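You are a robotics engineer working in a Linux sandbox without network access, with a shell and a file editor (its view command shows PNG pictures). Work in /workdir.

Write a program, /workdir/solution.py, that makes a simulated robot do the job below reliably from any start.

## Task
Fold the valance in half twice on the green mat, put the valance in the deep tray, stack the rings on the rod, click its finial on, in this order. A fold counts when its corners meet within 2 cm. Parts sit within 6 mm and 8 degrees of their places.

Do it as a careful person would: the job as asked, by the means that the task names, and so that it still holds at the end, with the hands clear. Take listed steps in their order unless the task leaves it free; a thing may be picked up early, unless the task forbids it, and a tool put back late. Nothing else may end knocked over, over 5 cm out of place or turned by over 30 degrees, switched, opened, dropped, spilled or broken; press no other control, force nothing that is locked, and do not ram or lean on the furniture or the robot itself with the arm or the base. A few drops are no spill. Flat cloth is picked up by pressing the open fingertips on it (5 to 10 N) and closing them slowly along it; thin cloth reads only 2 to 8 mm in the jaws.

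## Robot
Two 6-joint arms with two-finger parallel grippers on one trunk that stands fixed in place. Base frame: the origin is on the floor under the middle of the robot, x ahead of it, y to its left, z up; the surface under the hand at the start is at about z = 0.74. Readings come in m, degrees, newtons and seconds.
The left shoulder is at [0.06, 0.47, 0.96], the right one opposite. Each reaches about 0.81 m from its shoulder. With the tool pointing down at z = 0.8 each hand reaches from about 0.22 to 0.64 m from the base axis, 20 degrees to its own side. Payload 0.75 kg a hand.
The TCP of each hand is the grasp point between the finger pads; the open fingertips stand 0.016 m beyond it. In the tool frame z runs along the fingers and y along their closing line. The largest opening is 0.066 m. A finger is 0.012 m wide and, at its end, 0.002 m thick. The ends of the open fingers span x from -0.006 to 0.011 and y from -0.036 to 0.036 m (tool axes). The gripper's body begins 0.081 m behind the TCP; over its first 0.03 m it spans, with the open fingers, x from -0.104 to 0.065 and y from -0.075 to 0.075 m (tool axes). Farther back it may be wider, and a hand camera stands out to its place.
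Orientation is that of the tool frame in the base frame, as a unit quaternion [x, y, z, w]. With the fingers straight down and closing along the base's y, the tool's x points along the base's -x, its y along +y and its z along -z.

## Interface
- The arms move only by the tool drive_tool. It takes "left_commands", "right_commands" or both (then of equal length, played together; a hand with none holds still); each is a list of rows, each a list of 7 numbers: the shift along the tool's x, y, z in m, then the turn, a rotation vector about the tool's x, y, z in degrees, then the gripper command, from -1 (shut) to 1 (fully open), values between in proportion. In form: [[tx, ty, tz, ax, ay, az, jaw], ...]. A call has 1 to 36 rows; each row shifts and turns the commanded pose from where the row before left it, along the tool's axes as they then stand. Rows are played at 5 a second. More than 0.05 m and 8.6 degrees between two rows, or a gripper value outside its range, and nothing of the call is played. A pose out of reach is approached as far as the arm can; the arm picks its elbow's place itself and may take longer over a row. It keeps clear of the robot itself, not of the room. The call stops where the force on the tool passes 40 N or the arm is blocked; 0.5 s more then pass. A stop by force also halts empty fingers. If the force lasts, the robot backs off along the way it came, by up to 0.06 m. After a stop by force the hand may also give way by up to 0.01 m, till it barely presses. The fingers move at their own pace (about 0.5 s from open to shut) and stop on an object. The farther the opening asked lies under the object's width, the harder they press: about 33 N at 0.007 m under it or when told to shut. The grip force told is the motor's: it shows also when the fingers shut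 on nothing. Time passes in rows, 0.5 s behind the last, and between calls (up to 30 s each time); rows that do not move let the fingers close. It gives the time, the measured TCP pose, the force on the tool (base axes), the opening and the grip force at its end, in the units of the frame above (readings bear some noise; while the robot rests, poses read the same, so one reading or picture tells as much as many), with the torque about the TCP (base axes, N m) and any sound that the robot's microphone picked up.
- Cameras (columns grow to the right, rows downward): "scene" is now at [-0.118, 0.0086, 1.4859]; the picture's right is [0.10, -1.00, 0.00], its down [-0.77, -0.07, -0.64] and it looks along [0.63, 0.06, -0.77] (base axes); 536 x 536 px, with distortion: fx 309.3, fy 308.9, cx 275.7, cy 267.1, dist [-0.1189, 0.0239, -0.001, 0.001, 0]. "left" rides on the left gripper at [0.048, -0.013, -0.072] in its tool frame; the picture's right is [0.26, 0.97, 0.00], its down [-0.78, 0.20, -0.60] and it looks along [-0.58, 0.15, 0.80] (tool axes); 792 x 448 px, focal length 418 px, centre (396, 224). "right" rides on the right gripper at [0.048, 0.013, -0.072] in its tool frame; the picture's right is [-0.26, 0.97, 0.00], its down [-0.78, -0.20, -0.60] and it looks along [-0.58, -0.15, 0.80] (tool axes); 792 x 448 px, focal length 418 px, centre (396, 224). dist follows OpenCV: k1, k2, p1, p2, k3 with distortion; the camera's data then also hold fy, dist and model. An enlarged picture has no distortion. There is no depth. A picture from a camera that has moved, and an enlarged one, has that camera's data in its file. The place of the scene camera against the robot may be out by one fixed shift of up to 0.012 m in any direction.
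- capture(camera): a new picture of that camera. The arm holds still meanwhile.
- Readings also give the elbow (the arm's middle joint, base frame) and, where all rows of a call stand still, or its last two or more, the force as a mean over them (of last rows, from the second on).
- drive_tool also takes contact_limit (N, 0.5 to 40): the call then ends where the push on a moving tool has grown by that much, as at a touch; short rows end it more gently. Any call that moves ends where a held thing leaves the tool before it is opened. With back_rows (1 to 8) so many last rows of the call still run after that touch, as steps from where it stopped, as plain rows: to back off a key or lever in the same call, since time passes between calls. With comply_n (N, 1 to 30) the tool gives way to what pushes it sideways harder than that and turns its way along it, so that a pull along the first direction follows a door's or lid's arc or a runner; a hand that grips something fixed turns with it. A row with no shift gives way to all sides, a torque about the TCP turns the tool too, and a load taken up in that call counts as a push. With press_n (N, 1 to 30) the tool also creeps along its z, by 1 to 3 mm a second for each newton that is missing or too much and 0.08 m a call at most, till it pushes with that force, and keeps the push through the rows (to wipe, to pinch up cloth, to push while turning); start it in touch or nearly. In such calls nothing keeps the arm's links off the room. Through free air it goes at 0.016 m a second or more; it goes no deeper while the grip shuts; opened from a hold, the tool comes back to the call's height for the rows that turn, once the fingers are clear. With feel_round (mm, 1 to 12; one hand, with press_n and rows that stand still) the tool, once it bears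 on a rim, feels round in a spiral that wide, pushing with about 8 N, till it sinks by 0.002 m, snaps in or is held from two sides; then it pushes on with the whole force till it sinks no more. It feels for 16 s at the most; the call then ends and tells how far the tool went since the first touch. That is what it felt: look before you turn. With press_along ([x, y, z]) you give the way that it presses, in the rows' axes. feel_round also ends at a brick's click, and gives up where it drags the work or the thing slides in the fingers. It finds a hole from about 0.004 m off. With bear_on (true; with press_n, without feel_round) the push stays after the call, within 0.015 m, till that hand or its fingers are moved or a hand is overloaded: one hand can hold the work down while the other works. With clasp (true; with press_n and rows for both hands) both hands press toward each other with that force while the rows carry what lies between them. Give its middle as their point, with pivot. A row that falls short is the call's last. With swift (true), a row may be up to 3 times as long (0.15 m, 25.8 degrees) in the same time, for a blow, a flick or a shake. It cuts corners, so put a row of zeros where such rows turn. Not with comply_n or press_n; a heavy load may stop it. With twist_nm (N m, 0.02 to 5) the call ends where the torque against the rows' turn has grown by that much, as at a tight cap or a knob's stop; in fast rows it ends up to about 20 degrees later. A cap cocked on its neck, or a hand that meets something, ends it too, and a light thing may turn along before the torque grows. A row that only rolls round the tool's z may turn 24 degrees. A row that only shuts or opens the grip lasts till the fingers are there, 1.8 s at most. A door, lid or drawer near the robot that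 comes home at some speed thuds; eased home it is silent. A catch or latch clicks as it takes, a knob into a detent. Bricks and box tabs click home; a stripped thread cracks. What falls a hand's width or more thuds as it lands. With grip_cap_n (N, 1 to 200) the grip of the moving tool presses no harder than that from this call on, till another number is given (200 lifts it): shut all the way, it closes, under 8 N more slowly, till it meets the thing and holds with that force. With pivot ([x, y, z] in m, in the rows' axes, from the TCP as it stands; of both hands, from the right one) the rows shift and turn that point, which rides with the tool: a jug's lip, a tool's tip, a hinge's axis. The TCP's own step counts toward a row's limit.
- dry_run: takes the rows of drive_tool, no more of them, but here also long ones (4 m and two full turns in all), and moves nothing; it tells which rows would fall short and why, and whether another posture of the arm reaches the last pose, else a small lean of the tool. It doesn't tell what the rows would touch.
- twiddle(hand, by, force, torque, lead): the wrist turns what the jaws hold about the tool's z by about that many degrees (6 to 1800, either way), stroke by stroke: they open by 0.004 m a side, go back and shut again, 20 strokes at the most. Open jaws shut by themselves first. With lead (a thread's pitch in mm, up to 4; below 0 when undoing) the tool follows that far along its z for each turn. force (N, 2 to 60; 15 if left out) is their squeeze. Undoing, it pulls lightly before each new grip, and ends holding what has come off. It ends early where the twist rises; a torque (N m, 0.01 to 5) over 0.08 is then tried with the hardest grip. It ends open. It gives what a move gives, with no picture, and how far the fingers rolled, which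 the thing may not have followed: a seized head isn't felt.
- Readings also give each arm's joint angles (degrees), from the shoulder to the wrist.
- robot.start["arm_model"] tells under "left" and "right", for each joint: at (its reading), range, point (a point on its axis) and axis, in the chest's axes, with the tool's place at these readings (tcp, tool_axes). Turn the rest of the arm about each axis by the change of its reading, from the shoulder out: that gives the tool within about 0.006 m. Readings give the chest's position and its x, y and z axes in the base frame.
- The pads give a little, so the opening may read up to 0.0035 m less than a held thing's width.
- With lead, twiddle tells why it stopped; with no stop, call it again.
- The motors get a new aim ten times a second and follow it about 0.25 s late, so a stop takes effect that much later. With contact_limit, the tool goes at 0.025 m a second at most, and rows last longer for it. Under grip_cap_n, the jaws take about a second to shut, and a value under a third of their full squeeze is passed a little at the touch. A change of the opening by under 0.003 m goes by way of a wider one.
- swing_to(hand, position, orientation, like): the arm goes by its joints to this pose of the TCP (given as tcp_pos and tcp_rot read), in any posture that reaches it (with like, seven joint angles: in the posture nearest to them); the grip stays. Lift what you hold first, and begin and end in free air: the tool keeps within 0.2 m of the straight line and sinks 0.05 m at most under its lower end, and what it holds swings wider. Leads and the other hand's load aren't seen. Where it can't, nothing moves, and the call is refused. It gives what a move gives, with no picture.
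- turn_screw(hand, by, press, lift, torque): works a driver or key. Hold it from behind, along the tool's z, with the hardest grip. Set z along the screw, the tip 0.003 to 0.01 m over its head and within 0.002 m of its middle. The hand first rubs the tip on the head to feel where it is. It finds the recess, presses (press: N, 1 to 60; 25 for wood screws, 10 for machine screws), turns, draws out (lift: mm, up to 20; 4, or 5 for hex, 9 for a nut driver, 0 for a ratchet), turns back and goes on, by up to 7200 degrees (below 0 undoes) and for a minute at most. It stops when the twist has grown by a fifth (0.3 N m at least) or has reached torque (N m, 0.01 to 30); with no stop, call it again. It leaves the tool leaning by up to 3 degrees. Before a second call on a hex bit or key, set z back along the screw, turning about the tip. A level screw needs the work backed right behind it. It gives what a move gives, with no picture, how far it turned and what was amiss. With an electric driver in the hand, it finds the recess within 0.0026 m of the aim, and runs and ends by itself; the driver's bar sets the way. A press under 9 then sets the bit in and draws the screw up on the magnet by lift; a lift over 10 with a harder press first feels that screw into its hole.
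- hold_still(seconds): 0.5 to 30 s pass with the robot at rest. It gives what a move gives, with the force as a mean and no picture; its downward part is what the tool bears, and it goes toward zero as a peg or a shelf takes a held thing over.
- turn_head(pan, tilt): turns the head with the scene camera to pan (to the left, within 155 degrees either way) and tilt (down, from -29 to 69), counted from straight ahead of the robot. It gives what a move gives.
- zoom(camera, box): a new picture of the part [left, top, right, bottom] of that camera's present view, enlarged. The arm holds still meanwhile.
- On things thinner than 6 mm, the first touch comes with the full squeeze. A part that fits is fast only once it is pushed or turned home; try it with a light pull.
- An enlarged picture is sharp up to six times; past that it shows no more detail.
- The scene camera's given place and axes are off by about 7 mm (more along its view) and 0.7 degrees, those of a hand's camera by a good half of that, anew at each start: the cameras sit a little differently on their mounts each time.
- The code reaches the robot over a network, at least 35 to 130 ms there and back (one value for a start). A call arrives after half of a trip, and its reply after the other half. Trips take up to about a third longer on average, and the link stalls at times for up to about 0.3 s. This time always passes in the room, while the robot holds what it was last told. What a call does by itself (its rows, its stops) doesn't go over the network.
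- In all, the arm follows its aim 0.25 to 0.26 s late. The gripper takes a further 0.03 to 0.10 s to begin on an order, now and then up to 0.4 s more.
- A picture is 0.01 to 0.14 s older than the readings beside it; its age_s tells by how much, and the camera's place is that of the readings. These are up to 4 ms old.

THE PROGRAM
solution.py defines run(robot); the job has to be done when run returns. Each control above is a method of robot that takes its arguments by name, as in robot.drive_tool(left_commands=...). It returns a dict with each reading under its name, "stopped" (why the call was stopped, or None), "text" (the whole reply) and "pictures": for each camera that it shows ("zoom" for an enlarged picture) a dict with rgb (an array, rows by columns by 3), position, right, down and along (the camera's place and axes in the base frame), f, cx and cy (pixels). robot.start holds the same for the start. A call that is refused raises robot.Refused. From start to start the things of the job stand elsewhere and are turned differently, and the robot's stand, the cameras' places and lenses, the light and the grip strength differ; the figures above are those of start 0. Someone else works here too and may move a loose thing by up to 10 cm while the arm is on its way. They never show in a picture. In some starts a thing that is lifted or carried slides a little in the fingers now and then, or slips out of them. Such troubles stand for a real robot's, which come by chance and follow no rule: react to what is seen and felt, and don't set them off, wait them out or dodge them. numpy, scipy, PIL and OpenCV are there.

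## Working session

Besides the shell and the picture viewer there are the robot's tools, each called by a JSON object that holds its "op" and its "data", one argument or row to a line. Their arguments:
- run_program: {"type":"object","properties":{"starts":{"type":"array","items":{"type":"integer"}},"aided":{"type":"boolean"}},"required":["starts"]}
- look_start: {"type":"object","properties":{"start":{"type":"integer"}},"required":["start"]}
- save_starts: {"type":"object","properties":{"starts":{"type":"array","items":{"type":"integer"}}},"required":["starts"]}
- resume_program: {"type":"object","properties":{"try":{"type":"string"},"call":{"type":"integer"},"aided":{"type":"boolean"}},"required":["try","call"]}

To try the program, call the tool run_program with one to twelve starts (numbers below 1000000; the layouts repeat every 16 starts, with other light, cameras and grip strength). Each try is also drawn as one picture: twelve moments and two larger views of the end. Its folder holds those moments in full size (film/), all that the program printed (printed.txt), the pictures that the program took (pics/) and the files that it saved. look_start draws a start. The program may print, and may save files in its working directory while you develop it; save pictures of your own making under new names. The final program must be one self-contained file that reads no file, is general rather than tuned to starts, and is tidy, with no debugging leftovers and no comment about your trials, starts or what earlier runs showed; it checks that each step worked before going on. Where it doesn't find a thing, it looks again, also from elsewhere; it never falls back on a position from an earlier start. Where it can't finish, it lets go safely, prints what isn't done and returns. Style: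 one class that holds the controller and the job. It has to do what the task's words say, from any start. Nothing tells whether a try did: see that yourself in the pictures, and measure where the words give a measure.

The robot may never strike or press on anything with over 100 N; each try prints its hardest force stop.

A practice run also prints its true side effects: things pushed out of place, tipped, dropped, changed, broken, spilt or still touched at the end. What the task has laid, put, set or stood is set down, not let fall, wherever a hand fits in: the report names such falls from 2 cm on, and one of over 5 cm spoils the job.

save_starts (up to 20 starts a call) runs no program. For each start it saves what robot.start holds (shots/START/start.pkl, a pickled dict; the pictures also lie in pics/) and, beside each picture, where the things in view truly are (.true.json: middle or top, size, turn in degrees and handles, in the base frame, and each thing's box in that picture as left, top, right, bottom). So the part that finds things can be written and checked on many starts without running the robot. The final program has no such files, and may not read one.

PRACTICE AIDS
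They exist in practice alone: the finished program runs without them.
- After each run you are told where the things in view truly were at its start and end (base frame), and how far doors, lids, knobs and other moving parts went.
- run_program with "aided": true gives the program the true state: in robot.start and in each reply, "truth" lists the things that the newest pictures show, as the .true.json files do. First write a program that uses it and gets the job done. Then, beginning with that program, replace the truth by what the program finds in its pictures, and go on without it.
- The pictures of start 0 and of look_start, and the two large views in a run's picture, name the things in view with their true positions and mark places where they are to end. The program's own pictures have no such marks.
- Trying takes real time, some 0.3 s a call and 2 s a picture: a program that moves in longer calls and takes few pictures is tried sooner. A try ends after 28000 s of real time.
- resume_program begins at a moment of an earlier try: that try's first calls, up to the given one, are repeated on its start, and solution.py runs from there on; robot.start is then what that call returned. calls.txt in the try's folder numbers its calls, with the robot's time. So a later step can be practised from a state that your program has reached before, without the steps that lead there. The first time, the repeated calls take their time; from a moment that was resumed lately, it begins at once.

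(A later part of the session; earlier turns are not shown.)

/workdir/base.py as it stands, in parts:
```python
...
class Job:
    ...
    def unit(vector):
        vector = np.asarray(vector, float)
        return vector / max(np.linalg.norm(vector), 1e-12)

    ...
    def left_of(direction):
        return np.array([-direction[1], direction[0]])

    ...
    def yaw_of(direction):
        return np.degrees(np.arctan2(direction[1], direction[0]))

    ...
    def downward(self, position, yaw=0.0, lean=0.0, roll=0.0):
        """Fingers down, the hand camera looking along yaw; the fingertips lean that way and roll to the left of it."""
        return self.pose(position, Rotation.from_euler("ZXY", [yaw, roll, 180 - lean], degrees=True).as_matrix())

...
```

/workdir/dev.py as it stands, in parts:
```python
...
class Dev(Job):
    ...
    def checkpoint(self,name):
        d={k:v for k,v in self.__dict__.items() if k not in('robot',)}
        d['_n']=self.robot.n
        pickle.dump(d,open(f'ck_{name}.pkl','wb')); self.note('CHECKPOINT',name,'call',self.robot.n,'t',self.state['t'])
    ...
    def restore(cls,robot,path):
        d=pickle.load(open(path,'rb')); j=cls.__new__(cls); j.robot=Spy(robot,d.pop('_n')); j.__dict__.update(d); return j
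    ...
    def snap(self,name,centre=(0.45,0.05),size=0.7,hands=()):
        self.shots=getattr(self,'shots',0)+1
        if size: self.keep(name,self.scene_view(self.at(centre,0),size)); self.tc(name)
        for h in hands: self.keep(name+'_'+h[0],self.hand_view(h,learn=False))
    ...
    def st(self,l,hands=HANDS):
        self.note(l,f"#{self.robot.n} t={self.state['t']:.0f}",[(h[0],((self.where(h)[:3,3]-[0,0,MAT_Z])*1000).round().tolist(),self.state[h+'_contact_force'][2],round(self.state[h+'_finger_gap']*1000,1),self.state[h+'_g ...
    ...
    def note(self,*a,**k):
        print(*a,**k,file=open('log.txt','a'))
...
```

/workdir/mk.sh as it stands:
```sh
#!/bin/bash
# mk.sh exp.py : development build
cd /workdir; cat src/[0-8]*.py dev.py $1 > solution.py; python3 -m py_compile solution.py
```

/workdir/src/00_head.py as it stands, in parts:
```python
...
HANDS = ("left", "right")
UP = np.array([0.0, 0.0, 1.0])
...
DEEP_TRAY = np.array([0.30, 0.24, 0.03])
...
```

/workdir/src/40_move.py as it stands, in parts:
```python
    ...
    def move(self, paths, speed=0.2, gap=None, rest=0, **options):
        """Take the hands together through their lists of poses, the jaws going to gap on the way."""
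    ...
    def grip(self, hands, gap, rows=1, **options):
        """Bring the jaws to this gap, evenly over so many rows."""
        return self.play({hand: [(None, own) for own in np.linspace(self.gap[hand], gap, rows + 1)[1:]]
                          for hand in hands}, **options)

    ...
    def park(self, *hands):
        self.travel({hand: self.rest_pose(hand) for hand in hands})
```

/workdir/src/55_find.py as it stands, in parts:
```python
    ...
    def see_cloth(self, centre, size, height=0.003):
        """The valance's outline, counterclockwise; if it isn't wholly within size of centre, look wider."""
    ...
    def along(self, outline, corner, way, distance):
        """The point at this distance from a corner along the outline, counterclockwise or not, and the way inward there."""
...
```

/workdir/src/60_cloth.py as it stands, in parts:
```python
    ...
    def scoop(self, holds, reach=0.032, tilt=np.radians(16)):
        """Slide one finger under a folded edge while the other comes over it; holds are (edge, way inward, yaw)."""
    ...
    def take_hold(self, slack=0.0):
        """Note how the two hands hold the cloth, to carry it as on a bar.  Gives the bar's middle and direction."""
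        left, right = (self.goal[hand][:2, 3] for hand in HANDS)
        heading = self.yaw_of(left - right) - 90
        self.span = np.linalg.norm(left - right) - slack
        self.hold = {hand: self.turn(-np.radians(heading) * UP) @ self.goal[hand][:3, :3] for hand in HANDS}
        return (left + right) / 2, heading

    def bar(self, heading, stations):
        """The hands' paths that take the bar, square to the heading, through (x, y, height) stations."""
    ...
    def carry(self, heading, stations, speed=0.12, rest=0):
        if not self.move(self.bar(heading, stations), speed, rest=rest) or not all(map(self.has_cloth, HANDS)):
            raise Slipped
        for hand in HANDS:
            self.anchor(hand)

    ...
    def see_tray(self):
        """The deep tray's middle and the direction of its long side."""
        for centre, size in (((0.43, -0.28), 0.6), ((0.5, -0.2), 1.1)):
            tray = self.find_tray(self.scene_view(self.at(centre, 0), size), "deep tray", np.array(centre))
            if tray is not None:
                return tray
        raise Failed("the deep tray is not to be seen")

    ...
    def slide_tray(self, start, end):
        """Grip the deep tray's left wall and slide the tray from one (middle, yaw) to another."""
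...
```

```bash
cd /workdir; cat src/70_rings.py src/50_look.py; cat e31.py; cat tab.py rel.py; tail -30 runs/060*/log.txt
```

```text
    # ------------------------------------------------------------------ rings and finial

    def survey(self):
        """Park the left hand and note the rod, the rings on it, the small tray, the wall and the loose parts."""
        self.park("left")
        centre = np.array([0.48, 0.42])
        view = self.scene_view(self.at(centre, 0), 0.65)
        rod = self.find(view, "rod", centre, 0.3, pixel=0.001)
        if rod is None:
            rod = self.search("rod")
        if rod is None:
            raise Failed("the rod is not to be seen")
        self.rod = rod
        self.ring_tray = self.find_tray(view, "ring tray", np.array([0.36, 0.36]))
        rgb, places = self.top_view(view, (0.5, 0.6), 0.4, pixel=0.002)
        self.wall = places[0, np.argmax(self.is_mat(rgb).mean(axis=0) > 0.3), 1] + 0.012
        self.count_rings()
        view = self.without(view, "rod", self.at(self.rod, 0))
        self.loose = [(kind, place) for kind in PARTS for score, place, _ in self.locate(view, kind, centre, 0.3, 0.002, pixel=0.001)
                      if score > LIKE_ENOUGH[kind] and place[1] < self.wall - 0.02]

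    def count_rings(self):
        """Count the rings on the rod: each shows a little more brown beside the shaft than the one under it."""
        view = self.scene_view(self.at(self.rod, 0.04), 0.2)
        likeness = self.likeness("ring", view["rgb"], 0.0004)[0]
        for _ in range(2):
            rod = self.find(view, "rod", self.rod, 0.008)
            self.rod = self.rod if rod is None else rod
            covered = self.silhouette(view, self.shape("rod")[2:], self.at(self.rod, 0))
            for self.stacked in range(7):
                ring = self.silhouette(view, self.shape("ring"), self.at(self.rod, BASE_HEIGHT + self.stacked * RING_HEIGHT))
                if likeness[ring > covered].sum() <= 0:
                    break
                covered |= ring

    def search(self, kind, wide=True):
        """Look for a thing from elsewhere: behind the rod and over the mat with the hand camera, and all over with the head."""
        spots = [] if kind == "rod" else [(self.rod + (0.09, 0.02), -60)]
        if wide:
            spots += [((x, y), -20) for x in (0.33, 0.52, 0.7) for y in (0.48, 0.28, 0.08)]
        for spot, yaw in spots:
            pose = self.downward(self.at(spot, 0), yaw) @ self.pose((0.09, 0, -0.16))
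            pose[0, 3] = max(pose[0, 3], 0.26)
            self.move({"left": self.reachable("left", pose)}, speed=0.25, rest=1)
            view = self.hand_view("left")
            if kind != "rod":
                view = self.without(view, "rod", self.at(self.rod, 0))
            for score, place, _ in self.locate(view, kind, np.array(spot), 0.12, pixel=0.001):
                if score > LIKE_ENOUGH[kind] + 0.15 and not self.given_up(place):
                    return place
        return None

    def given_up(self, place):
        return sum(np.linalg.norm(place - other) < 0.015 for other in self.misses) >= 3

    def in_ring_tray(self, places):
        """How far places lie inside the small tray's outer edge."""
        if self.ring_tray is None:
            return np.full(np.shape(places)[:-1], -1.0)
        centre, yaw = self.ring_tray
        return (RING_TRAY[:2] / 2 - np.abs((places - centre) @ self.turn(np.radians(yaw) * UP)[:2, :2])).min(axis=-1)

    def floor_at(self, place):
        """Height of what a part at this place lies on."""
        return TRAY_FLOOR * (self.in_ring_tray(place) > 0)

    def rim_room(self, pose, gap, place):
        """How far the fingertips stay from the small tray's rim, on the side of the part at place."""
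        tips = np.array([(x, y * (gap / 2 + 0.002), 0, 1) for x in (-0.006, 0.006) for y in (-1, 1)]) @ pose.T
        if tips[:, 2].min() > MAT_Z + RING_TRAY[2] + 0.001:
            return 1.0
        inside = self.in_ring_tray(tips[:, :2])
        return inside.min() - TRAY_RIM if self.floor_at(place) else -inside.max()

    def crowding(self, pose, gap, place):
        """How close the left hand comes, at this pose, to all but the part at place."""
        fingers = [(x * (0.006 + 0.2 * up), y * (gap / 2 + 0.003 + 0.4 * up), -up)
                   for up in np.arange(0, 0.1, 0.01) for x in (-1, 0, 1) for y in (-1, 1)]
        body = [(x, y, -0.097) for x in np.linspace(-0.107, 0.062, 10) for y in np.linspace(-0.075, 0.075, 9)]
        camera = [(x, y, -0.078) for x in (0.035, 0.06) for y in (-0.035, -0.013, 0.01)]
        points = np.array(fingers + body + camera) @ pose[:3, :3].T + pose[:3, 3] - MAT_Z * UP
        posts = [(*self.rod, BASE_RADIUS, BASE_HEIGHT), (*self.rod, SHAFT_RADIUS, PEG_TOP)]
        posts += [(*other, PARTS[kind][0], 2 * PARTS[kind][1] + self.floor_at(other))
                  for kind, other in self.loose if np.linalg.norm(other - place) > 0.025]
        posts = np.array(posts)[:, None]
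        room = np.maximum(np.linalg.norm(points[:, :2] - posts[..., :2], axis=2) - posts[..., 2], points[:, 2] - posts[..., 3])
        cost = 10 * max(0.016 - min(room.min(), self.wall - points[:, 1].max()), 0)
        cost += 10 * max(0.178 - points[points[:, 2] < 0.13, 0].min(initial=1), 0)
        return cost + 3 * np.clip(0.005 - self.rim_room(pose, gap, place), 0, 0.007)

    def grasp_pose(self, kind, place, yaw, lean):
        """The pose that has the part's widest girth between the pads and the fingertips just off the floor."""
        middle, clearance = PARTS[kind][1:]
        pose = self.downward(self.at(place, self.floor_at(place) + middle), yaw, lean)
        return self.shifted(pose, (middle - clearance - 0.005 * np.linalg.norm(pose[:2, 2])) / -pose[2, 2] * pose[:3, 2])

    def hover_pose(self, grasp):
        """A pose above all things from which the hand camera has the place of a grasp between the fingers."""
        hover = grasp @ self.pose((0.04, 0, -0.11))
        hover[2, 3] = MAT_Z + PEG_TOP + 0.025
        return hover

    def choose_grasp(self, kind, place, gap):
        """The yaw and lean that keep the hand clear of other things and let it reach both the part and the rod."""
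        upright = self.downward(self.at(self.rod, PEG_TOP + 0.012), self.bearing("left", self.rod))
        needed = self.apart(upright, self.reachable("left", upright))[1]
        choices = []
        for yaw in range(-110, 111, 10):
            for lean in (-10, -5, 0, 3, 6, 10, 15, 20, 25, 30, 35):
                grasp = self.grasp_pose(kind, place, yaw, lean)
                poses = [self.hover_pose(grasp), self.shifted(grasp, 0.03 * UP), grasp]
                if max(self.wrist_span("left", pose) for pose in poses) <= REACH:
                    cost = sum(self.crowding(pose, gap, place) for pose in poses[::2])
                    cost += 0.00005 * abs(yaw - self.bearing("left", place)) + 0.00003 * (lean - needed) ** 2
                    choices.append((cost + (0.003 if kind == "finial" else 0.0005) * max(needed - lean, 0), yaw, lean, poses))
        for _, yaw, lean, poses in sorted(choices, key=lambda choice: choice[0])[:25]:
            if self.can_reach("left", poses):
                return yaw, lean
        return None

    def holds(self, kind):
        return abs(self.state["left_finger_gap"] - 2 * PARTS[kind][0] + 0.001) < 0.005

    def nudge(self, grasp, shift):
        """Put the shut fingertips into a ring and slide it along."""
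        path = [self.shifted(grasp, np.r_[part * shift, height]) for part, height in ((0, 0.1), (0, 0.03), (0, 0.001), (1, 0.001))]
        self.move({"left": [self.reachable("left", pose) for pose in path[:2]]}, speed=0.15, gap=0.002)
        self.move({"left": [self.reachable("left", pose) for pose in path[2:]]}, speed=0.04, rest=1)
        self.move({"left": [self.reachable("left", self.shifted(grasp, np.r_[0.85 * shift, height])) for height in (0.001, 0.1)]},
                  speed=0.15)

    def pick_up(self, kind, place):
        """Take a part with the left hand.  Gives the hand's pose there and the place of the part's foot in the hand, or None."""
        gap = 2 * PARTS[kind][0] + 0.012
        angles = self.choose_grasp(kind, place, gap)
        self.note(kind, place*1000, angles)
        if angles is None:
            return None
        self.move({"left": self.hover_pose(self.grasp_pose(kind, place, *angles))}, speed=0.25, gap=gap, rest=1)
        view = self.without(self.hand_view("left"), "rod", self.at(self.rod, 0))
        self.dbh(kind, view, place)
        place = self.find(view, kind, place, 0.02, self.floor_at(place))
        if place is None:
            self.note('not there'); self.snap('nothere',size=0,hands=['left'])
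            return None
        grasp = self.grasp_pose(kind, place, *angles)
        if kind == "ring" and self.floor_at(place) and self.rim_room(grasp, gap, place) < 0.001:
            self.note('nudge')
            self.nudge(grasp, 0.032 * self.unit(self.ring_tray[0] - place))
            return None
        above = self.reachable("left", self.shifted(grasp, 0.1 * UP))
        self.move({"left": [above, self.shifted(grasp, 0.03 * UP)]}, speed=0.15)
        self.move({"left": grasp}, speed=0.05, rest=1)
        self.settle(["left"], 0.0015, 1)
        for cap in (12, 200):
            self.grip(["left"], 0.0, grip_cap_n=cap)
        taken, held = self.where("left"), self.holds(kind)
        if not held:
            self.st('missed',['left'])
            self.grip(["left"], gap)
        self.move({"left": [self.shifted(grasp, 0.03 * UP), above]}, speed=0.15)
        self.anchor("left")
        foot = self.at(place, self.floor_at(place))
        return (grasp, np.linalg.inv(taken) @ self.pose(foot, self.turn(np.radians(angles[0]) * UP))) if held else None

    def over_rod(self, held, height, back=0.0):
        """The hand's pose that holds a part upright with its foot at this height on the rod's axis, or short of it."""
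        frame = self.pose(self.at(self.rod, height), self.turn(np.radians(self.bearing("left", self.rod)) * UP))
        frame = frame @ self.pose((-back, 0, 0))
        for lean in np.radians(np.arange(30)):
            pose = frame @ self.pose(axes=self.turn((0, -lean, 0))) @ np.linalg.inv(held)
            if self.wrist_span("left", pose) <= REACH:
                break
        return pose

    def take_aim(self, kind, held):
        """Look from just short of the rod at both it and the part.  Gives the part's place in the hand, or None."""
        self.move({"left": self.over_rod(held, PEG_TOP + 0.02, 0.08 if kind == "ring" else 0.14)}, rest=1)
        view = self.hand_view("left")
        hand = view["pose"] @ np.linalg.inv(self.mounted(view["mount"], self.errors["left"])) @ self.pose(TIP)
        foot = (hand @ held)[:3, 3]
        ray, matches = self.unit(foot - view["pose"][:3, 3]), []
        for slide in np.arange(-0.005, 0.0091, 0.001):
            near = foot + slide * ray
            matches += [(score - 4 * abs(slide), np.r_[place, near[2]])
                        for score, place, _ in self.locate(view, kind, near, 0.01, near[2] - MAT_Z, pixel=0.0003)]
        score, foot = max(matches, key=lambda match: match[0], default=(0, None))
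        self.note(np.array([m[0] for m in matches])*100)
        if score < LIKE_ENOUGH[kind] or not self.holds(kind):
            return None
        rod = self.find(self.without(view, kind, foot), "rod", self.rod, 0.015)
        self.dbg(kind, view, hand, held, foot, rod)
        if rod is None:
            return None
        self.rod = rod
        return self.pose((np.linalg.inv(hand) @ np.r_[foot, 1])[:3], held[:3, :3])

    def put_back(self, kind, grasp):
        """Set what the left hand holds down where it was taken."""
        self.move({"left": [self.reachable("left", self.shifted(grasp, 0.11 * UP)), self.shifted(grasp, 0.03 * UP)]})
        self.move({"left": self.shifted(grasp, 0.001 * UP)}, speed=0.05, rest=1)
        self.grip(["left"], 2 * PARTS[kind][0] + 0.012, 2)
        self.move({"left": self.reachable("left", self.shifted(grasp, 0.11 * UP))}, speed=0.15)

    def bring(self, kind, place):
        """Fetch a part and hold it just over the rod's peg.  Gives where the hand took it and its pose in the hand, or None."""
        self.misses.append(place)
        taken = self.pick_up(kind, place)
        if taken is None:
            return None
        grasp, held = taken
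        for _ in range(3):
            aimed = self.take_aim(kind, held)
            if aimed is not None:
                self.move({"left": [self.over_rod(aimed, PEG_TOP + lift) for lift in (0.015, 0.003)]}, speed=0.1)
                self.settle(["left"], 0.0007)
            if not self.holds(kind):
                break
            if aimed is not None:
                return grasp, aimed
            self.survey()
        if self.state["left_finger_gap"] > 0.003:
            self.put_back(kind, grasp)
        return None

    def leave_rod(self, kind, held):
        self.grip(["left"], 2 * PARTS[kind][0] + 0.014, 2)
        self.move({"left": [self.over_rod(held, height) for height in (SHAFT_TOP, PEG_TOP + 0.035)]}, speed=0.15)

    def stack_rings(self):
        expected = 0
        for _ in range(20):
            self.survey()
            rings = [place for kind, place in self.loose if kind == "ring" and not self.given_up(place)]
            expected = max(expected, self.stacked + len(rings))
            self.note('rings', self.stacked, len(rings))
            place = max(rings, key=lambda ring: ring[0]) if rings else self.search("ring", wide=self.stacked < expected)
            if place is None:
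                break
            brought = self.bring("ring", place)
            if brought is not None:
                held = brought[1]
                heights = SHAFT_TOP - 0.008, BASE_HEIGHT + self.stacked * RING_HEIGHT + 0.001
                self.move({"left": [self.over_rod(held, height) for height in heights]}, speed=0.05, rest=1)
                self.st('ring down',['left'])
                self.leave_rod("ring", held)
        if self.stacked < expected or not expected:
            raise Failed(f"only {self.stacked} rings are on the rod")

    def finial_is_on(self):
        self.park("left")
        view = self.scene_view(self.at(self.rod, SHAFT_TOP), 0.2)
        return self.find(view, "finial", self.rod, 0.005, SHAFT_TOP) is not None

    def find_peg(self, held):
        """Lower the finial over the peg, trying round about while it stands on it.  Gives its place in the hand, or None."""
        for x, y in ((0, 0), (3, 0), (-3, 0), (0, 3), (0, -3), (6, 0), (-6, 0)):
            tried = held @ self.pose((x / 1000, y / 1000, 0))
            self.move({"left": self.over_rod(tried, PEG_TOP + 0.003)}, speed=0.05)
            self.settle(["left"], 0.0007)
            self.move({"left": self.over_rod(tried, SHAFT_TOP + 0.003)}, speed=0.02, rest=1)
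            self.st(f'peg {x} {y} foot {((self.where("left") @ held)[2, 3]-MAT_Z)*1000:.1f}',['left'])
            if (self.where("left") @ held)[2, 3] < MAT_Z + PEG_TOP - 0.004:
                return tried
            self.move({"left": self.over_rod(tried, PEG_TOP + 0.005)}, speed=0.05)
        return None

    def press_finial(self, held):
        """Press harder and harder till the finial snaps."""
        for depth in (0.008, 0.013, 0.018):
            self.move({"left": self.over_rod(held, SHAFT_TOP - depth)}, speed=0.02, rest=1)
            self.st('press',['left'])
            if any(sound in str(self.state.get("heard")) for sound in ("snap", "click")):
                return True
        return False

    def click_finial(self):
        for _ in range(6):
            self.survey()
            balls = [place for kind, place in self.loose if kind == "finial" and not self.given_up(place)]
            place = balls[0] if balls else self.search("finial")
            if place is None:
                break
            brought = self.bring("finial", place)
            if brought is None:
                continue
            grasp, held = brought
            held = self.find_peg(held)
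            if held is None:
                self.put_back("finial", grasp)
                continue
            clicked = self.press_finial(held)
            self.move({"left": self.over_rod(held, SHAFT_TOP - 0.002)}, speed=0.05)
            self.leave_rod("finial", held)
            self.note('clicked', clicked)
            if self.finial_is_on() and clicked:
                return
        raise Failed("the finial is not clicked on")
    # ------------------------------------------------------------------ looking

    def hand_view(self, hand, learn=True):
        """A picture of a hand's camera with its true pose; the grid in it improves the arm's model."""
        picture = self.robot.capture(camera=hand)["pictures"][hand]
        read, told = self.reading(hand), self.camera_pose(picture)
        mount, joints = np.linalg.inv(read) @ told, self.joints(hand, read)
        guess = self.arm_error(hand, joints, self.errors[hand]) @ read @ self.mounted(mount, self.errors[hand])
        view = dict(picture, rgb=self.balanced(hand, picture["rgb"]), mount=mount, pose=guess)
        seen = self.fit_grid([view], guess, rough=len(self.sightings[hand]) < 2)
        if seen is not None:
            view["pose"] = seen
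            if learn:
                self.sightings[hand].append((read, joints, mount, seen))
                self.fit_arm(hand)
        return view

    def scene_view(self, centre, size):
        """An enlarged picture of the scene camera that is about size wide at centre."""
        head = self.head
        local = (centre - head["pose"][:3, 3]) @ head["pose"][:3, :3]
        lens = np.array([[head["f"], 0, head["cx"]], [0, head.get("fy", head["f"]), head["cy"]], [0, 0, 1]])
        middle = cv2.projectPoints(local[None], np.zeros(3), np.zeros(3), lens, head.get("dist"))[0].ravel()
        limits = np.array(head["rgb"].shape[1::-1])
        half = np.clip(size / 2 * head["f"] / local[2], limits.min() / 12, limits.min() / 2)
        middle = np.clip(middle, half, limits - half)
        box = [int(round(value)) for value in (*(middle - half), *(middle + half))]
        picture = self.robot.zoom(camera="scene", box=box)["pictures"]["zoom"]
        return dict(picture, rgb=self.balanced("scene", picture["rgb"]), pose=self.camera_pose(picture) @ self.scene_error)

    def top_view(self, view, centre, size, height=0.0, pixel=0.001):
        """The view redrawn from above, and the place on the mat of each of its pixels."""
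        steps = (np.arange(round(size / pixel)) + 0.5) * pixel - size / 2
        places = np.stack(np.meshgrid(centre[0] - steps, centre[1] - steps, indexing="ij"), axis=-1)
        pixels = self.project(view, np.dstack([places, np.full(places.shape[:2], MAT_Z + height)])).astype(np.float32)
        return cv2.remap(view["rgb"], pixels[..., 0], pixels[..., 1], cv2.INTER_LINEAR), places

    def calibrate(self):
        """Show each hand camera the mat from several poses, then set the scene camera right."""
        self.head = dict(self.robot.start["pictures"]["scene"])
        self.head["pose"] = self.camera_pose(self.head)
        views = {hand: [] for hand in HANDS}
        for hand in HANDS:
            self.anchor(hand)
        for x, y, height, yaw, lean in ((0.34, 0.18, 0.19, 10, 0), (0.56, 0.17, 0.15, -25, 25), (0.56, 0.3, 0.16, -70, 0),
                                        (0.42, 0.4, 0.15, -110, 0), (0.3, 0.3, 0.15, -45, -12)):
            self.move({hand: self.downward(self.at((x, y * side), height), yaw * side, lean)
                       for hand, side in zip(HANDS, (1, -1))}, gap=MAX_GAP, rest=1)
            for hand in HANDS:
                views[hand].append(self.hand_view(hand))
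        for hand in HANDS:
            self.find_tips(hand, views[hand])
            self.fit_arm(hand)
        self.move({hand: self.rest_pose(hand) for hand in HANDS})
        views = [self.scene_view(self.at(centre, 0), 0.5) for centre in ((0.5, 0.3), (0.55, -0.15))]
        seen = self.fit_grid(views, views[0]["pose"], rough=False)
        self.scene_error = np.linalg.inv(views[0]["pose"]) @ seen

def run(robot):
    j=Dev(Spy(robot)); j.verbose=False
    j.calibrate(); j.checkpoint('cal')
    try:
        j.stack_rings(); j.checkpoint('rings'); j.click_finial(); print('DONE',len(j.misses))
    except Failed as e: print('FAILED',e)
import glob,sys,re,ast,numpy as np
for run in sorted(glob.glob(f'/workdir/runs/{sys.argv[1]}*'),key=lambda r:int(r.split('start')[-1])):
    try: L=open(run+'/log.txt').read().split('\n')
    except: print(run,'no log'); continue
    out=[run.split('start')[-1].rjust(4)]; last=None
    for l in L:
        if l.startswith('variant'): out.append(re.sub(r"[{}' ]|0\.0+(?=[1-9])",'',l[8:]))
        m=re.match(r'TRUTH (\w+) (\[\[.*\]\]) top \S+ open (\S+) gaps (.*)',l)
        if m and m[1] not in('hang','failed'):
            g=ast.literal_eval(m[4]); c=np.array(ast.literal_eval(m[2]))
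            if m[1]!=last: out.append('| '+m[1]); last=m[1]
            if m[1]=='open': out.append(m[3])
            elif m[1]=='f1': out.append(f'{g[0]}/{g[1]}')
            else: out.append(f'{max(g)}({max(g[0],g[2],g[4])})')
        if l.startswith('scooped'): out.append('sc'+'/'.join(re.findall(r'\], \S+, (\S+),',l)))
        if l.startswith('FAILED'): out.append(l)
    p=open(run+'/printed.txt').read()
    if 'Traceback' in p: out.append(p.strip().split('\n')[-1])
    if 'OUT OF REACH' in p: out.append('OOR')
    print(*out)
import glob,sys,re,ast,numpy as np
for run in sum((sorted(glob.glob(f'/workdir/runs/{a}*'),key=lambda r:int(r.split('start')[-1])) for a in sys.argv[2:]),[]):
    L=open(run+'/log.txt').read().split('\n'); out=[run.split('/')[-1].replace('start','')]; seen={}
    for l in L:
        if l.startswith('variant'): out.append(re.sub(r"[{}' ]|0\.0+(?=[1-9])",'',l[8:]))
        if l.startswith('scooped'): out.append('sc'+'/'.join(re.findall(r'\], \S+, (\S+),',l)))
        if l.startswith('FAILED'): out.append(l)
        m=re.match(r'TRUTH (\w+) (\[\[.*\]\]) top (\S+) open (\S+) gaps (.*)',l)
        if m and m[1] in sys.argv[1].split(','):
            c=np.array(ast.literal_eval(m[2])); g=ast.literal_eval(m[5])
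            if m[1][:2]=='f1': s=f'| {m[1]} A-B {c[0,0]-c[1,0]},{c[0,1]-c[1,1]} D-C {c[3,0]-c[2,0]},{c[3,1]-c[2,1]} ={max(g[:2])}'
            else: r=np.int32(np.round(c-c.mean(0))); s=f'| {m[1]} x'+','.join(map(str,r[:,0]))+' y'+','.join(map(str,r[:,1]))+f' ={max(g)}'
            if m[1] in seen and len(sys.argv[1].split(','))>1 and not sys.argv[1].endswith(',all'): out[seen[m[1]]]=s
            else: seen[m[1]]=len(out); out.append(s)
    p=open(run+'/printed.txt').read()
    if 'Traceback' in p: out.append(p.strip().split('\n')[-1])
    if 'OUT OF REACH' in p: out.append('OOR')
    print(*out)
variant {'dx': 0.0, 'dy': 0.01, 'at': 0.02}
TRUTH f1 [[256, -150, 2], [260, -137, 1], [262, 217, 1], [260, 201, 3]] top 0.755 open 0.5 gaps [14, 16, 367, 351, 354, 338]
corners [[256.0, -149.0], [501.0, -144.0], [503.0, 218.0], [261.0, 216.0]]
near [251.5  33.6] bare 0.01 top [ -0.9 -15. ]
on #53 t=90 [('l', [277.0, 187.0, 2.0], 11.8, 41.1, 0.0)]
dragged #54 t=91 [('l', [279.0, 186.0, 2.0], 3.3, 32.0, 1.0)]
TRUTH f1held [[256, -149, 2], [259, -137, 1], [264, 218, 1], [263, 201, 7]] top 0.754 open 0.5 gaps [12, 18, 367, 350, 355, 338]
TRUTH f1b [[256, -148, 2], [259, -137, 1], [264, 218, 1], [262, 205, 3]] top 0.754 open 0.51 gaps [11, 13, 366, 353, 355, 342]
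corners [[256.0, -147.0], [500.0, -144.0], [503.0, 217.0], [263.0, 217.0]]
near [252.5  35.4] bare 0.009 top [ -0. -13.]
on #62 t=100 [('l', [280.0, 187.0, 1.0], 7.1, 41.3, 0.1)]
dragged #63 t=102 [('l', [282.0, 190.0, 2.0], 5.4, 32.0, 0.1)]
TRUTH f1held [[251, -140, 2], [256, -131, 1], [267, 222, 1], [266, 206, 7]] top 0.754 open 0.51 gaps [10, 17, 362, 346, 353, 337]
TRUTH f1c [[251, -140, 2], [256, -131, 1], [267, 222, 1], [266, 212, 4]] top 0.754 open 0.51 gaps [10, 10, 362, 352, 353, 343]
corners [[251.0, -140.0], [496.0, -143.0], [505.0, 217.0], [266.0, 221.0]]
near [252.5  41. ] bare 0.009 top [  0.8 -10. ]
```

```bash
cd /workdir; python3 rel.py f1,f2,in 053 054 055 056 057 058 059; grep -h CHECKPOINT runs/059*/log.txt runs/057*/log.txt; cat ms.py; ls runs | tail -30; cat runs/053_start12/log.txt | cut -c1-260 | tail -32
```

```text
053_2 d1:15,d2:15,h:0.0 | f1 A-B -1,-15 D-C -1,-16 =16 | f2 x12,-3,-7,-3 y12,-4,2,-10 =28 sc2.7/4.9 | in x8,-8,-2,1 y-15,-4,14,4 =33
053_3 d1:15,d2:15,h:0.0 | f1 A-B -1,-15 D-C 0,-19 =19 | f2 x3,-1,-4,3 y4,-2,5,-8 =15 sc3.5/2.9 | in x1,-4,-2,6 y-3,0,10,-7 =20
053_4 t1:9,left:5,h:0.0 | f1 A-B -3,-10 D-C -22,-13 =30 | f2 x11,11,-10,-13 y0,24,-2,-22 =53 sc2.4/4.9 FAILED Slipped() OOR
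053_5 t1:9,d1:15,d2:15,left:5 | f1 A-B -3,-13 D-C -2,-17 =17 | f2 x10,-4,-4,-2 y-11,1,13,-3 =27 sc2.4/7.9 | in x10,-4,-4,-2 y-12,-4,15,0 =30
053_6  | f1 A-B -3,-15 D-C -16,-16 =27 | f2 x4,2,-4,-1 y-8,4,8,-4 =20 sc9.9/6.2 | in x1,2,4,-6 y3,6,16,-26 =44
053_7 t1:9,d1:15,d2:15,left:5 | f1 A-B -19,-3 D-C -4,-7 =20 | f2 x-103,115,78,-90 y37,-96,-2,62 =259 sc0.0/0.2 FAILED Slipped() OOR
053_8 t1:9,d1:15,d2:15,left:5 FAILED Failed('no flap')
053_9 t1:9,left:5,h:0.0 | f1 A-B -2,-11 D-C -1,-16 =16 | f2 x11,-3,-4,-4 y-13,3,14,-3 =31 sc3.6/4.4 | in x6,-4,-2,0 y-24,-8,24,8 =49
053_10  | f1 A-B -5,-11 D-C -18,-17 =29 | f2 x13,0,-7,-6 y8,-4,5,-10 =27 sc3.7/5.9 | in x4,0,-4,0 y7,-3,5,-9 =18
053_11 d1:15,d2:15,h:0.0 | f1 A-B -2,-12 D-C -3,-15 =15 | f2 x6,-2,-1,-4 y9,-3,5,-11 =24 sc2.4/4.2 | in x5,-6,1,1 y0,-13,11,1 =25
053_12  | f1 A-B -4,-13 D-C -2,-16 =16 | f2 x-4,2,-2,3 y0,-1,6,-5 =12 sc3.6/3.4 | in x-8,2,0,6 y-9,-4,14,-2 =25
053_13 t1:9,left:5,h:0.0 FAILED Slipped() OOR
054_12 to:0,inset:1,lean:0 | f1 A-B -4,-13 D-C -2,-16 =16 | f2 x6,0,-4,-2 y11,-2,5,-14 =27
055_12 to:14,inset:4,lean:0 | f1 A-B -4,-13 D-C -2,-16 =16 | f2 x-60,40,94,-74 y37,-52,-16,32 =174
056_12 to:0,inset:4,lean:18 | f1 A-B -4,-13 D-C -2,-16 =16 | f2 x-68,58,80,-70 y11,-66,11,43 =168
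057_12 dx:8,dy:14,at:14,y:0.0 | f1 A-B -4,-13 D-C -2,-16 =16 | f2 x-7,0,-2,10 y-4,-2,4,2 =20
058_12 dx:3,dy:14,at:14,y:0.0 | f1 A-B -4,-13 D-C -2,-16 =16 | f2 x-9,-10,7,12 y-9,-24,22,11 =50
059_12 dx:8,dy:14,at:2,y:0.1 | f1 A-B -4,-13 D-C -2,-16 =16 | f2 x3,0,-1,-1 y6,-2,6,-12 =19 OOR
CHECKPOINT fold2 call 70 t 133.8
CHECKPOINT fold2 call 69 t 133.4
import sys,glob,cv2,numpy as np,os
pat,H=sys.argv[1],int(sys.argv[2]); rows=[]
for run in sum((sorted(glob.glob(f'/workdir/runs/{a}*'),key=lambda r:int(r.split('start')[-1])) for a in sys.argv[3:]),[]):
    r=[]
    for f in sorted(sum((glob.glob(run+'/'+p) for p in pat.split(',')),[])):
        im=cv2.imread(f); k=H/im.shape[0]; im=cv2.resize(im,(round(im.shape[1]*k),H),interpolation=cv2.INTER_AREA)
        cv2.putText(im,(os.path.basename(run).replace('start','')+' ' if not r else '')+os.path.basename(f)[1:-4],(4,14),0,0.45,(0,255,255),1); r.append(im)
    if r: rows.append(np.hstack(r))
W=max(r.shape[1] for r in rows); rows=[cv2.copyMakeBorder(r,0,0,0,W-r.shape[1]+3,0) for r in rows]
n=max(1,1950//W); rows+=[rows[0]*0]*(-len(rows)%n)
cv2.imwrite('/workdir/v/t.png',np.vstack([np.hstack(rows[i:i+n]) for i in range(0,len(rows),n)]))
047_start13
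047_start7
047_start9
048_start0
048_start1
048_start6
049_start1
050_start1
051_start1
052_start1
053_start10
053_start11
053_start12
053_start13
053_start2
053_start3
053_start4
053_start5
053_start6
053_start7
053_start8
053_start9
054_start12
055_start12
056_start12
057_start12
058_start12
059_start12
060_start12
061_start12
TRUTH f2 [[262, 188, 1], [267, 188, 3], [263, 195, 5], [269, 184, 8]] top 0.769 open 0.26 gaps [5, 13, 8, 11, 8, 7]
corners [[259.0, 27.0], [495.0, 17.0], [504.0, 196.0], [265.0, 195.0]]
top 0.99 [ 5.6 10.7]
press #74 t=133 [('l', [286.0, 148.0, 4.0], 7.6, 29.9, 0.5)]
TRUTH f2 [[262, 189, 1], [267, 189, 3], [263, 196, 5], [269, 184, 8]] top 0.769 open 0.26 gaps [5, 14, 8, 11, 8, 7]
corners [[258.0, 27.0], [495.0, 17.0], [504.0, 195.0], [265.0, 196.0]]
top 0.99 [ 5.6 11.7]
press #81 t=142 [('l', [288.0, 149.0, 4.0], 6.3, 29.9, 0.5)]
TRUTH f2 [[261, 191, 1], [267, 190, 3], [263, 197, 5], [268, 186, 8]] top 0.769 open 0.26 gaps [6, 12, 7, 11, 8, 6]
corners [[255.0, 29.0], [495.0, 17.0], [503.0, 195.0], [264.0, 198.0]]
top 0.99 [ 5.6 11.7]
CHECKPOINT even call 85 t 147.1
wall #89 t=155 [('r', [447.0, -259.0, 17.0], 4.6, 4.7, 23.8)]
tray (array([ 0.4, -0.4]), np.float64(-2.5)) (array([ 0.4, -0.1]), np.float64(0.5))
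STOP #98 t=176 l n=7 at [279.2  50.2   6.1] err [ 2.8 -0.4  4.7] [-0.5 -0.3 -0. ] F [-0.8, 1.4, 0.5] gap 6.8 0.4  stopped in row 7 (left hand): the held thing left the tool; the commanded pose is now the measured one
STOP #98 t=176 r n=7 at [478.8  38.3   8.8] err [5.  1.1 7.4] [ 0.7 -0.7 -0.5] F [3.3, 2.5, 3.4] gap 5.7 1.8  stopped in row 7 (left hand): the held thing left the tool; the commanded pose is now the measured one
scooped #100 t=179 [('l', [280.0, 44.0, 10.0], -0.2, 3.6, 12.8), ('r', [476.0, 39.0, 9.0], 1.0, 3.4, 12.4)]
TRUTH in [[239, -95, 6], [249, -90, 8], [248, -72, 6], [254, -88, 12]] top 0.784 open 0.26 gaps [11, 18, 25, 18, 18, 7]
corners [[274.0, -234.0], [498.0, -222.0], [486.0, -50.0], [248.0, -72.0]]
wall #114 t=208 [('r', [376.0, -17.0, 16.0], 1.1, 4.7, 24.1)]
CHECKPOINT tray call 118 t 216.1
TRUTH home [[304, -332, 6], [315, -327, 8], [314, -309, 6], [320, -325, 12]] top 0.784 open 0.26 gaps [12, 18, 25, 18, 18, 7]
corners [[342.0, -484.0], [559.0, -474.0], [552.0, -297.0], [314.0, -309.0]]
top 0.98 [ 5.8 16.5]
press #122 t=220 [('r', [340.0, -359.0, 8.0], 9.3, 30.4, 0.1)]
TRUTH home [[305, -330, 6], [315, -324, 8], [315, -305, 6], [321, -318, 11]] top 0.781 open 0.26 gaps [12, 15, 27, 21, 19, 9]
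corners [[340.0, -488.0], [559.0, -473.0], [554.0, -297.0], [314.0, -306.0]]
top 0.98 [ 6.3 12.4]
press #129 t=229 [('r', [341.0, -353.0, 8.0], 14.5, 30.4, 0.1)]
TRUTH home [[305, -329, 6], [315, -322, 8], [315, -303, 6], [320, -315, 12]] top 0.781 open 0.26 gaps [12, 14, 28, 21, 19, 9]
corners [[338.0, -486.0], [560.0, -472.0], [555.0, -297.0], [314.0, -303.0]]
top 0.98 [ 6.3 12.4]
```

```bash
cd /workdir; ls runs/053_start12 runs/053_start12/pics | head -80; cat sheet.py
```

```text
runs/053_start12:
calls.txt
ck_cal.pkl
ck_even.pkl
ck_flat.pkl
ck_fold1.pkl
ck_fold2.pkl
ck_tray.pkl
film
film.png
log.txt
pics
printed.txt
s01_cloth.pkl
s01_cloth.png
s03_cloth.pkl
s03_cloth.png
s05_cloth.pkl
s05_cloth.png
s07_cloth.pkl
s07_cloth.png
s08_cloth.pkl
s08_cloth.png
s09_cloth.pkl
s09_cloth.png
s11_cloth.pkl
s11_cloth.png
s12_cloth.pkl
s12_cloth.png
s13_cloth.pkl
s13_cloth.png
s14_cloth.pkl
s14_cloth.png
solution.py

runs/053_start12/pics:
000_left.json
000_left.png
000_right.json
000_right.png
000_scene.json
000_scene.png
004_left.json
004_left.png
005_right.json
005_right.png
008_left.json
008_left.png
009_right.json
009_right.png
011_left.json
011_left.png
012_right.json
012_right.png
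015_left.json
015_left.png
016_right.json
016_right.png
018_left.json
018_left.png
019_right.json
019_right.png
022_zoom.json
022_zoom.png
023_zoom.json
023_zoom.png
024_zoom.json
024_zoom.png
025_zoom.json
025_zoom.png
026_zoom.json
026_zoom.png
045_zoom.json
045_zoom.png
063_zoom.json
063_zoom.png
090_zoom.json
090_zoom.png
098_zoom.json
098_zoom.png
import sys,glob,cv2,numpy as np,os
run=sorted(glob.glob(f'/workdir/runs/{sys.argv[1]}*'))[-1]; pat=sys.argv[2] if len(sys.argv)>2 else 's*.png'; H=int(sys.argv[3]) if len(sys.argv)>3 else 400
fs=sorted(sum((glob.glob(run+'/'+p) for p in pat.split(',')),[])); rows=[[]]; W=1900
for f in fs:
    im=cv2.imread(f); k=H/im.shape[0]*(1 if im.shape[1]<1.3*im.shape[0] else 0.8); im=cv2.resize(im,None,fx=k,fy=k,interpolation=cv2.INTER_AREA if k<1 else cv2.INTER_CUBIC)
    im=cv2.copyMakeBorder(im,0,max(0,H-im.shape[0]),0,2,0)[:H]
    cv2.putText(im,os.path.basename(f)[:-4],(4,16),0,0.55,(0,255,255),2)
    if sum(x.shape[1] for x in rows[-1])+im.shape[1]>W: rows.append([])
    rows[-1].append(im)
rows=[np.hstack(r) for r in rows]; W=max(r.shape[1] for r in rows)
cv2.imwrite('/workdir/v/t.png',np.vstack([cv2.copyMakeBorder(r,0,0,0,W-r.shape[1],0) for r in rows])); print(run,len(fs))
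```

```bash
cd /workdir; python3 - <<'E'
import pickle,cv2,numpy as np
ims=[]
for f in ('s05','s07','s11'):
    v,t,o=pickle.load(open(f'runs/053_start12/{f}_cloth.pkl','rb'))
    ims.append(cv2.resize(np.clip(v['rgb'],0,255).astype(np.uint8)[...,::-1],(640,640),interpolation=cv2.INTER_AREA))
cv2.imwrite('v/t.png',np.hstack(ims))
print([x for x in t if x['name']=='valance'])
E
```

```text
[{'name': 'valance', 'centre': [0.37, -0.151, 0.753], 'corners': [[0.248, -0.071, 0.746], [0.264, -0.227, 0.77], [0.493, -0.214, 0.751], [0.484, -0.05, 0.747]], 'top_z': 0.784, 'own_corners': [[0.239, -0.094, 0.746], [0.249, -0.089, 0.748], [0.248, -0.071, 0.746], [0.254, -0.087, 0.752]], 'lies_open': 0.26}]
```

View /workdir/v/t.png

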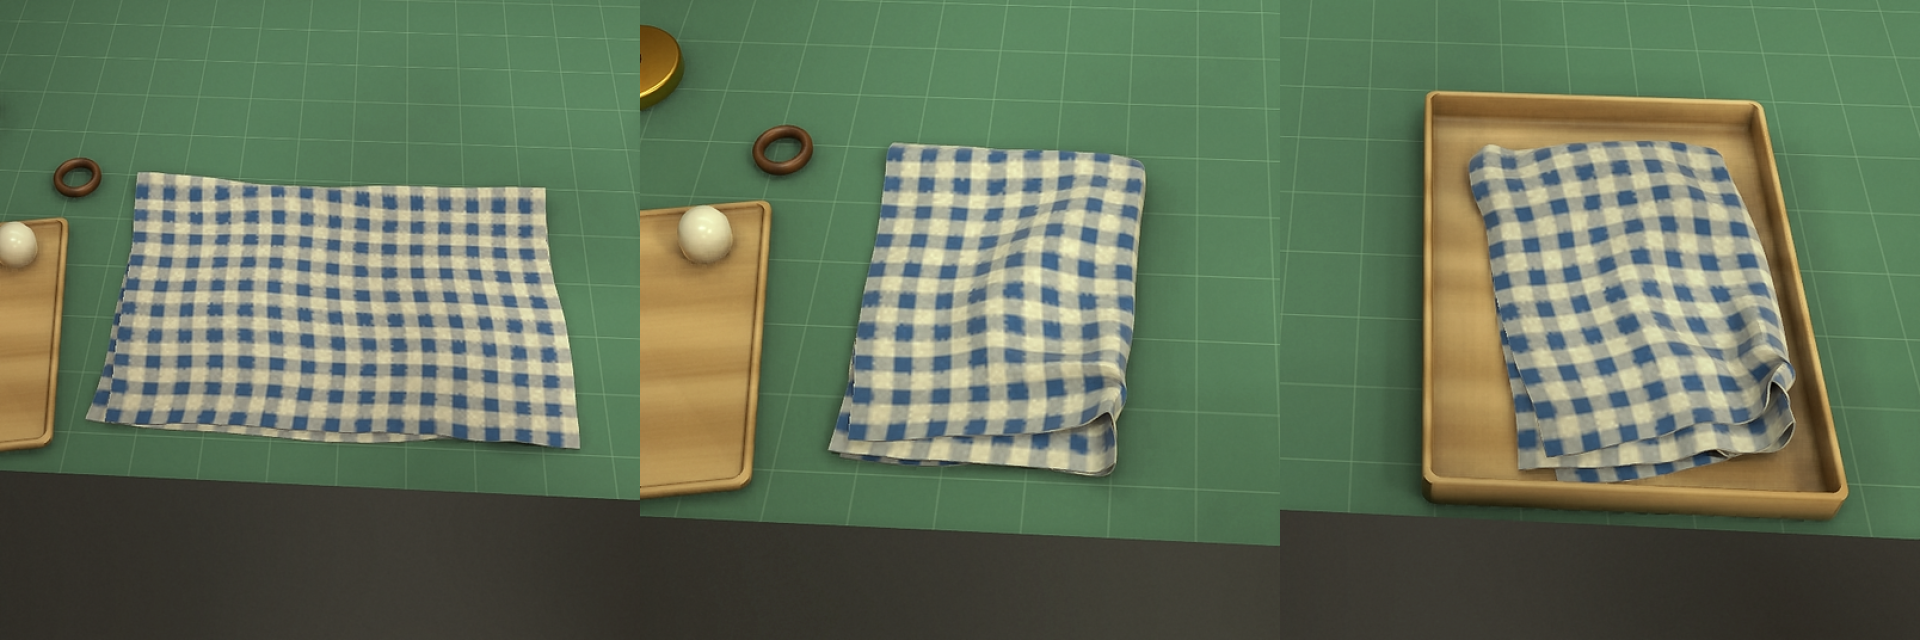

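```bash
cd /workdir; cat > e41.py <<'E'
def run(robot):
    j=Dev.restore(robot,'/workdir/runs/059_start12/ck_fold2.pkl'); self=j
    j.stage='f2'; outline=j.see_cloth((0.38,j.lane+0.08),0.4)
    corners = self.corners(outline)
    crease = (corners[0] + corners[1]) / 2
    home = self.see_tray()
    self.slide_tray(home, (crease - (0, 0.035 + DEEP_TRAY[1] / 2), 0))
    tray = j.tray = self.see_tray(); j.note('tray',tray[0]*1000,tray[1]); j.outline=outline; j.home=home
    j.checkpoint('pulled')
    inward = self.left_of(self.unit(corners[1] - corners[0]))
    length = np.linalg.norm(corners[1] - corners[0])
    holds = {}
    for hand, distance, way in (("left", 0.02, 1), ("right", length - 0.022, -1)):
        holds[hand] = (self.along(outline, corners[0], 1, distance)[0], inward, self.yaw_of(way * self.left_of(inward)))
    self.scoop(holds); j.snap('scooped',(0.38,j.lane+0.08),0.4)
    middle, heading = self.take_hold()
    self.hold = {hand: self.downward(UP, yaw)[:3, :3] for hand, yaw in zip(HANDS, (90, -90))}
    self.carry(90, [(middle[0], middle[1] + 0.01, 0.08)])
    self.carry(90, [(middle[0], middle[1] + 0.07, 0.18), (middle[0], middle[1] + 0.05, 0.23), (tray[0][0], tray[0][1] + 0.09, 0.23)],rest=3)
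    j.st('hang'); j.snap('hang',tray[0]+(0.05,0.03),0.45); j.checkpoint('hang')
    x,y=tray[0]
    for path in ([(0.1,0.2),(0.1,0.175),(0.06,0.14)],[(0.085,0.125)],[(0.03,0.08),(-0.01,0.04)],[(-0.035,0.02)]):
        self.carry(90,[(x,y+d,h) for d,h in path],0.08); j.st('lay'); j.snap('lay',tray[0]+(0.03,0.0),0.45)
    self.grip(HANDS, 0.024, 2)
    self.move(self.bar(90, [(x,y-0.055,0.04),(x,y-0.055,0.1)]), speed=0.1)
    self.park(*HANDS); j.stage='in'; j.see_cloth(tray[0],0.4,0.008)
E
./mk.sh e41.py
```

```text
(no output)
```

{"op": "resume_program", "data": {
  "try": "059_start12",
  "call": 70,
  "aided": true
}}

```text
start 12: the program ran to its end; ended at 186 s after 31 calls; force stops 0; side effects: none; picture: runs/062_start12/film.png
truly, at the start (base frame, m): valance middle [0.434, 0.011, 0.746], its own corners [[0.379, -0.011, 0.742], [0.331, -0.235, 0.745], [0.425, 0.037, 0.754], [0.553, 0.255, 0.742]], 60% lying open; green mat top [0.612, 0.019, 0.74], turned -90.0 degrees; order tray top [0.443, -0.374, 0.745], turned -93.0 degrees; curtain ring rod middle [0.564, 0.403, 0.785], turned -23.0 degrees; curtain ring middle [0.34, 0.377, 0.75], turned -72.0 degrees; curtain ring middle [0.371, 0.544, 0.745], turned -168.0 degrees; curtain ring middle [0.493, 0.271, 0.745], turned -88.0 degrees; curtain ring middle [0.276, 0.366, 0.75], turned 33.0 degrees; curtain ring middle [0.32, 0.465, 0.745], turned 135.0 degrees; ball finial middle [0.408, 0.304, 0.76], turned -81.0 degrees; curtain ring tray middle [0.331, 0.327, 0.744], turned -81.0 degrees
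truly, at the end (base frame, m): valance middle [0.381, -0.121, 0.751], its own corners [[0.26, -0.059, 0.746], [0.259, -0.064, 0.749], [0.264, -0.026, 0.746], [0.267, -0.048, 0.751]], 27% lying open; green mat top [0.612, 0.019, 0.74], turned -90.0 degrees; order tray top [0.38, -0.134, 0.745], turned -90.0 degrees; curtain ring rod middle [0.564, 0.403, 0.785], turned -23.0 degrees; curtain ring middle [0.34, 0.377, 0.75], turned -72.0 degrees; curtain ring middle [0.371, 0.544, 0.745], turned -168.0 degrees; curtain ring middle [0.493, 0.271, 0.745], turned -88.0 degrees; curtain ring middle [0.276, 0.366, 0.75], turned 33.0 degrees; curtain ring middle [0.32, 0.465, 0.745], turned 135.0 degrees; ball finial middle [0.408, 0.304, 0.76], turned -81.0 degrees; curtain ring tray middle [0.331, 0.327, 0.744], turned -81.0 degrees; bobbin case middle [0.35, -0.62, 0.747], turned -90.0 degrees; hem guide middle [0.275, -0.664, 0.748], turned -90.0 degrees; bobbin cover middle [0.445, -0.625, 0.758], turned -90.0 degrees; wound bobbin middle [0.35, -0.69, 0.746], turned -90.0 degrees; thread guide post middle [0.51, -0.62, 0.766], turned -90.0 degrees
```

```bash
cd /workdir; cut -c1-230 runs/062*/log.txt; python3 sheet.py 062 's*.png' 470
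```

```text
TRUTH f2 [[263, 195, 1], [260, 187, 3], [259, 195, 4], [259, 177, 6]] top 0.767 open 0.26 gaps [9, 18, 5, 19, 8, 10]
corners [[257.0, 22.0], [497.0, 25.0], [498.0, 195.0], [259.0, 196.0]]
wall #75 t=141 [('r', [448.0, -259.0, 18.0], 2.5, 4.7, 24.0)]
tray [ 380.2 -135.1] 0.0
CHECKPOINT pulled call 80 t 150.5
scooped #85 t=164 [('l', [275.0, 35.0, 8.0], 3.4, 7.0, 12.2), ('r', [476.0, 46.0, 9.0], 4.3, 4.4, 12.1)]
TRUTH scooped [[263, 194, 1], [259, 187, 3], [259, 195, 4], [258, 174, 6]] top 0.765 open 0.25 gaps [8, 21, 5, 21, 8, 13]
hang #88 t=169 [('l', [282.0, -44.0, 233.0], -1.0, 5.7, 13.3), ('r', [479.0, -43.0, 225.0], -0.6, 2.9, 10.8)]
TRUTH hang [[255, -61, 62], [252, -56, 77], [262, -54, 67], [263, -42, 92]] top 0.988 open 0.07 gaps [16, 28, 11, 36, 14, 23]
CHECKPOINT hang call 89 t 169.3
lay #90 t=172 [('l', [283.0, -77.0, 143.0], 0.2, 5.7, 13.3), ('r', [478.0, -74.0, 140.0], -0.9, 2.9, 10.4)]
TRUTH lay [[260, -60, 6], [258, -66, 10], [261, -29, 6], [265, -50, 10]] top 0.899 open 0.13 gaps [7, 22, 31, 12, 37, 17]
lay #92 t=173 [('l', [284.0, -50.0, 128.0], 0.6, 5.7, 13.3), ('r', [479.0, -51.0, 125.0], 1.4, 2.9, 10.8)]
TRUTH lay [[260, -60, 6], [258, -66, 9], [260, -29, 6], [265, -49, 8]] top 0.884 open 0.12 gaps [7, 21, 31, 12, 37, 18]
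lay #94 t=175 [('l', [283.0, -146.0, 43.0], 0.5, 5.5, 12.4), ('r', [479.0, -143.0, 39.0], -1.5, 2.6, 10.5)]
TRUTH lay [[260, -60, 6], [258, -66, 9], [261, -29, 6], [265, -52, 11]] top 0.803 open 0.22 gaps [7, 24, 31, 11, 37, 16]
lay #96 t=176 [('l', [284.0, -171.0, 24.0], 1.0, 5.5, 12.7), ('r', [480.0, -165.0, 21.0], 0.5, 2.9, 10.6)]
TRUTH lay [[260, -60, 6], [259, -65, 9], [264, -27, 6], [267, -50, 11]] top 0.786 open 0.24 gaps [6, 24, 33, 13, 38, 17]
TRUTH in [[260, -60, 6], [259, -65, 9], [264, -27, 6], [267, -49, 11]] top 0.778 open 0.27 gaps [6, 23, 33, 14, 38, 18]
corners [[281.0, -219.0], [514.0, -191.0], [507.0, -22.0], [263.0, -28.0]]
/workdir/runs/062_start12 8
```

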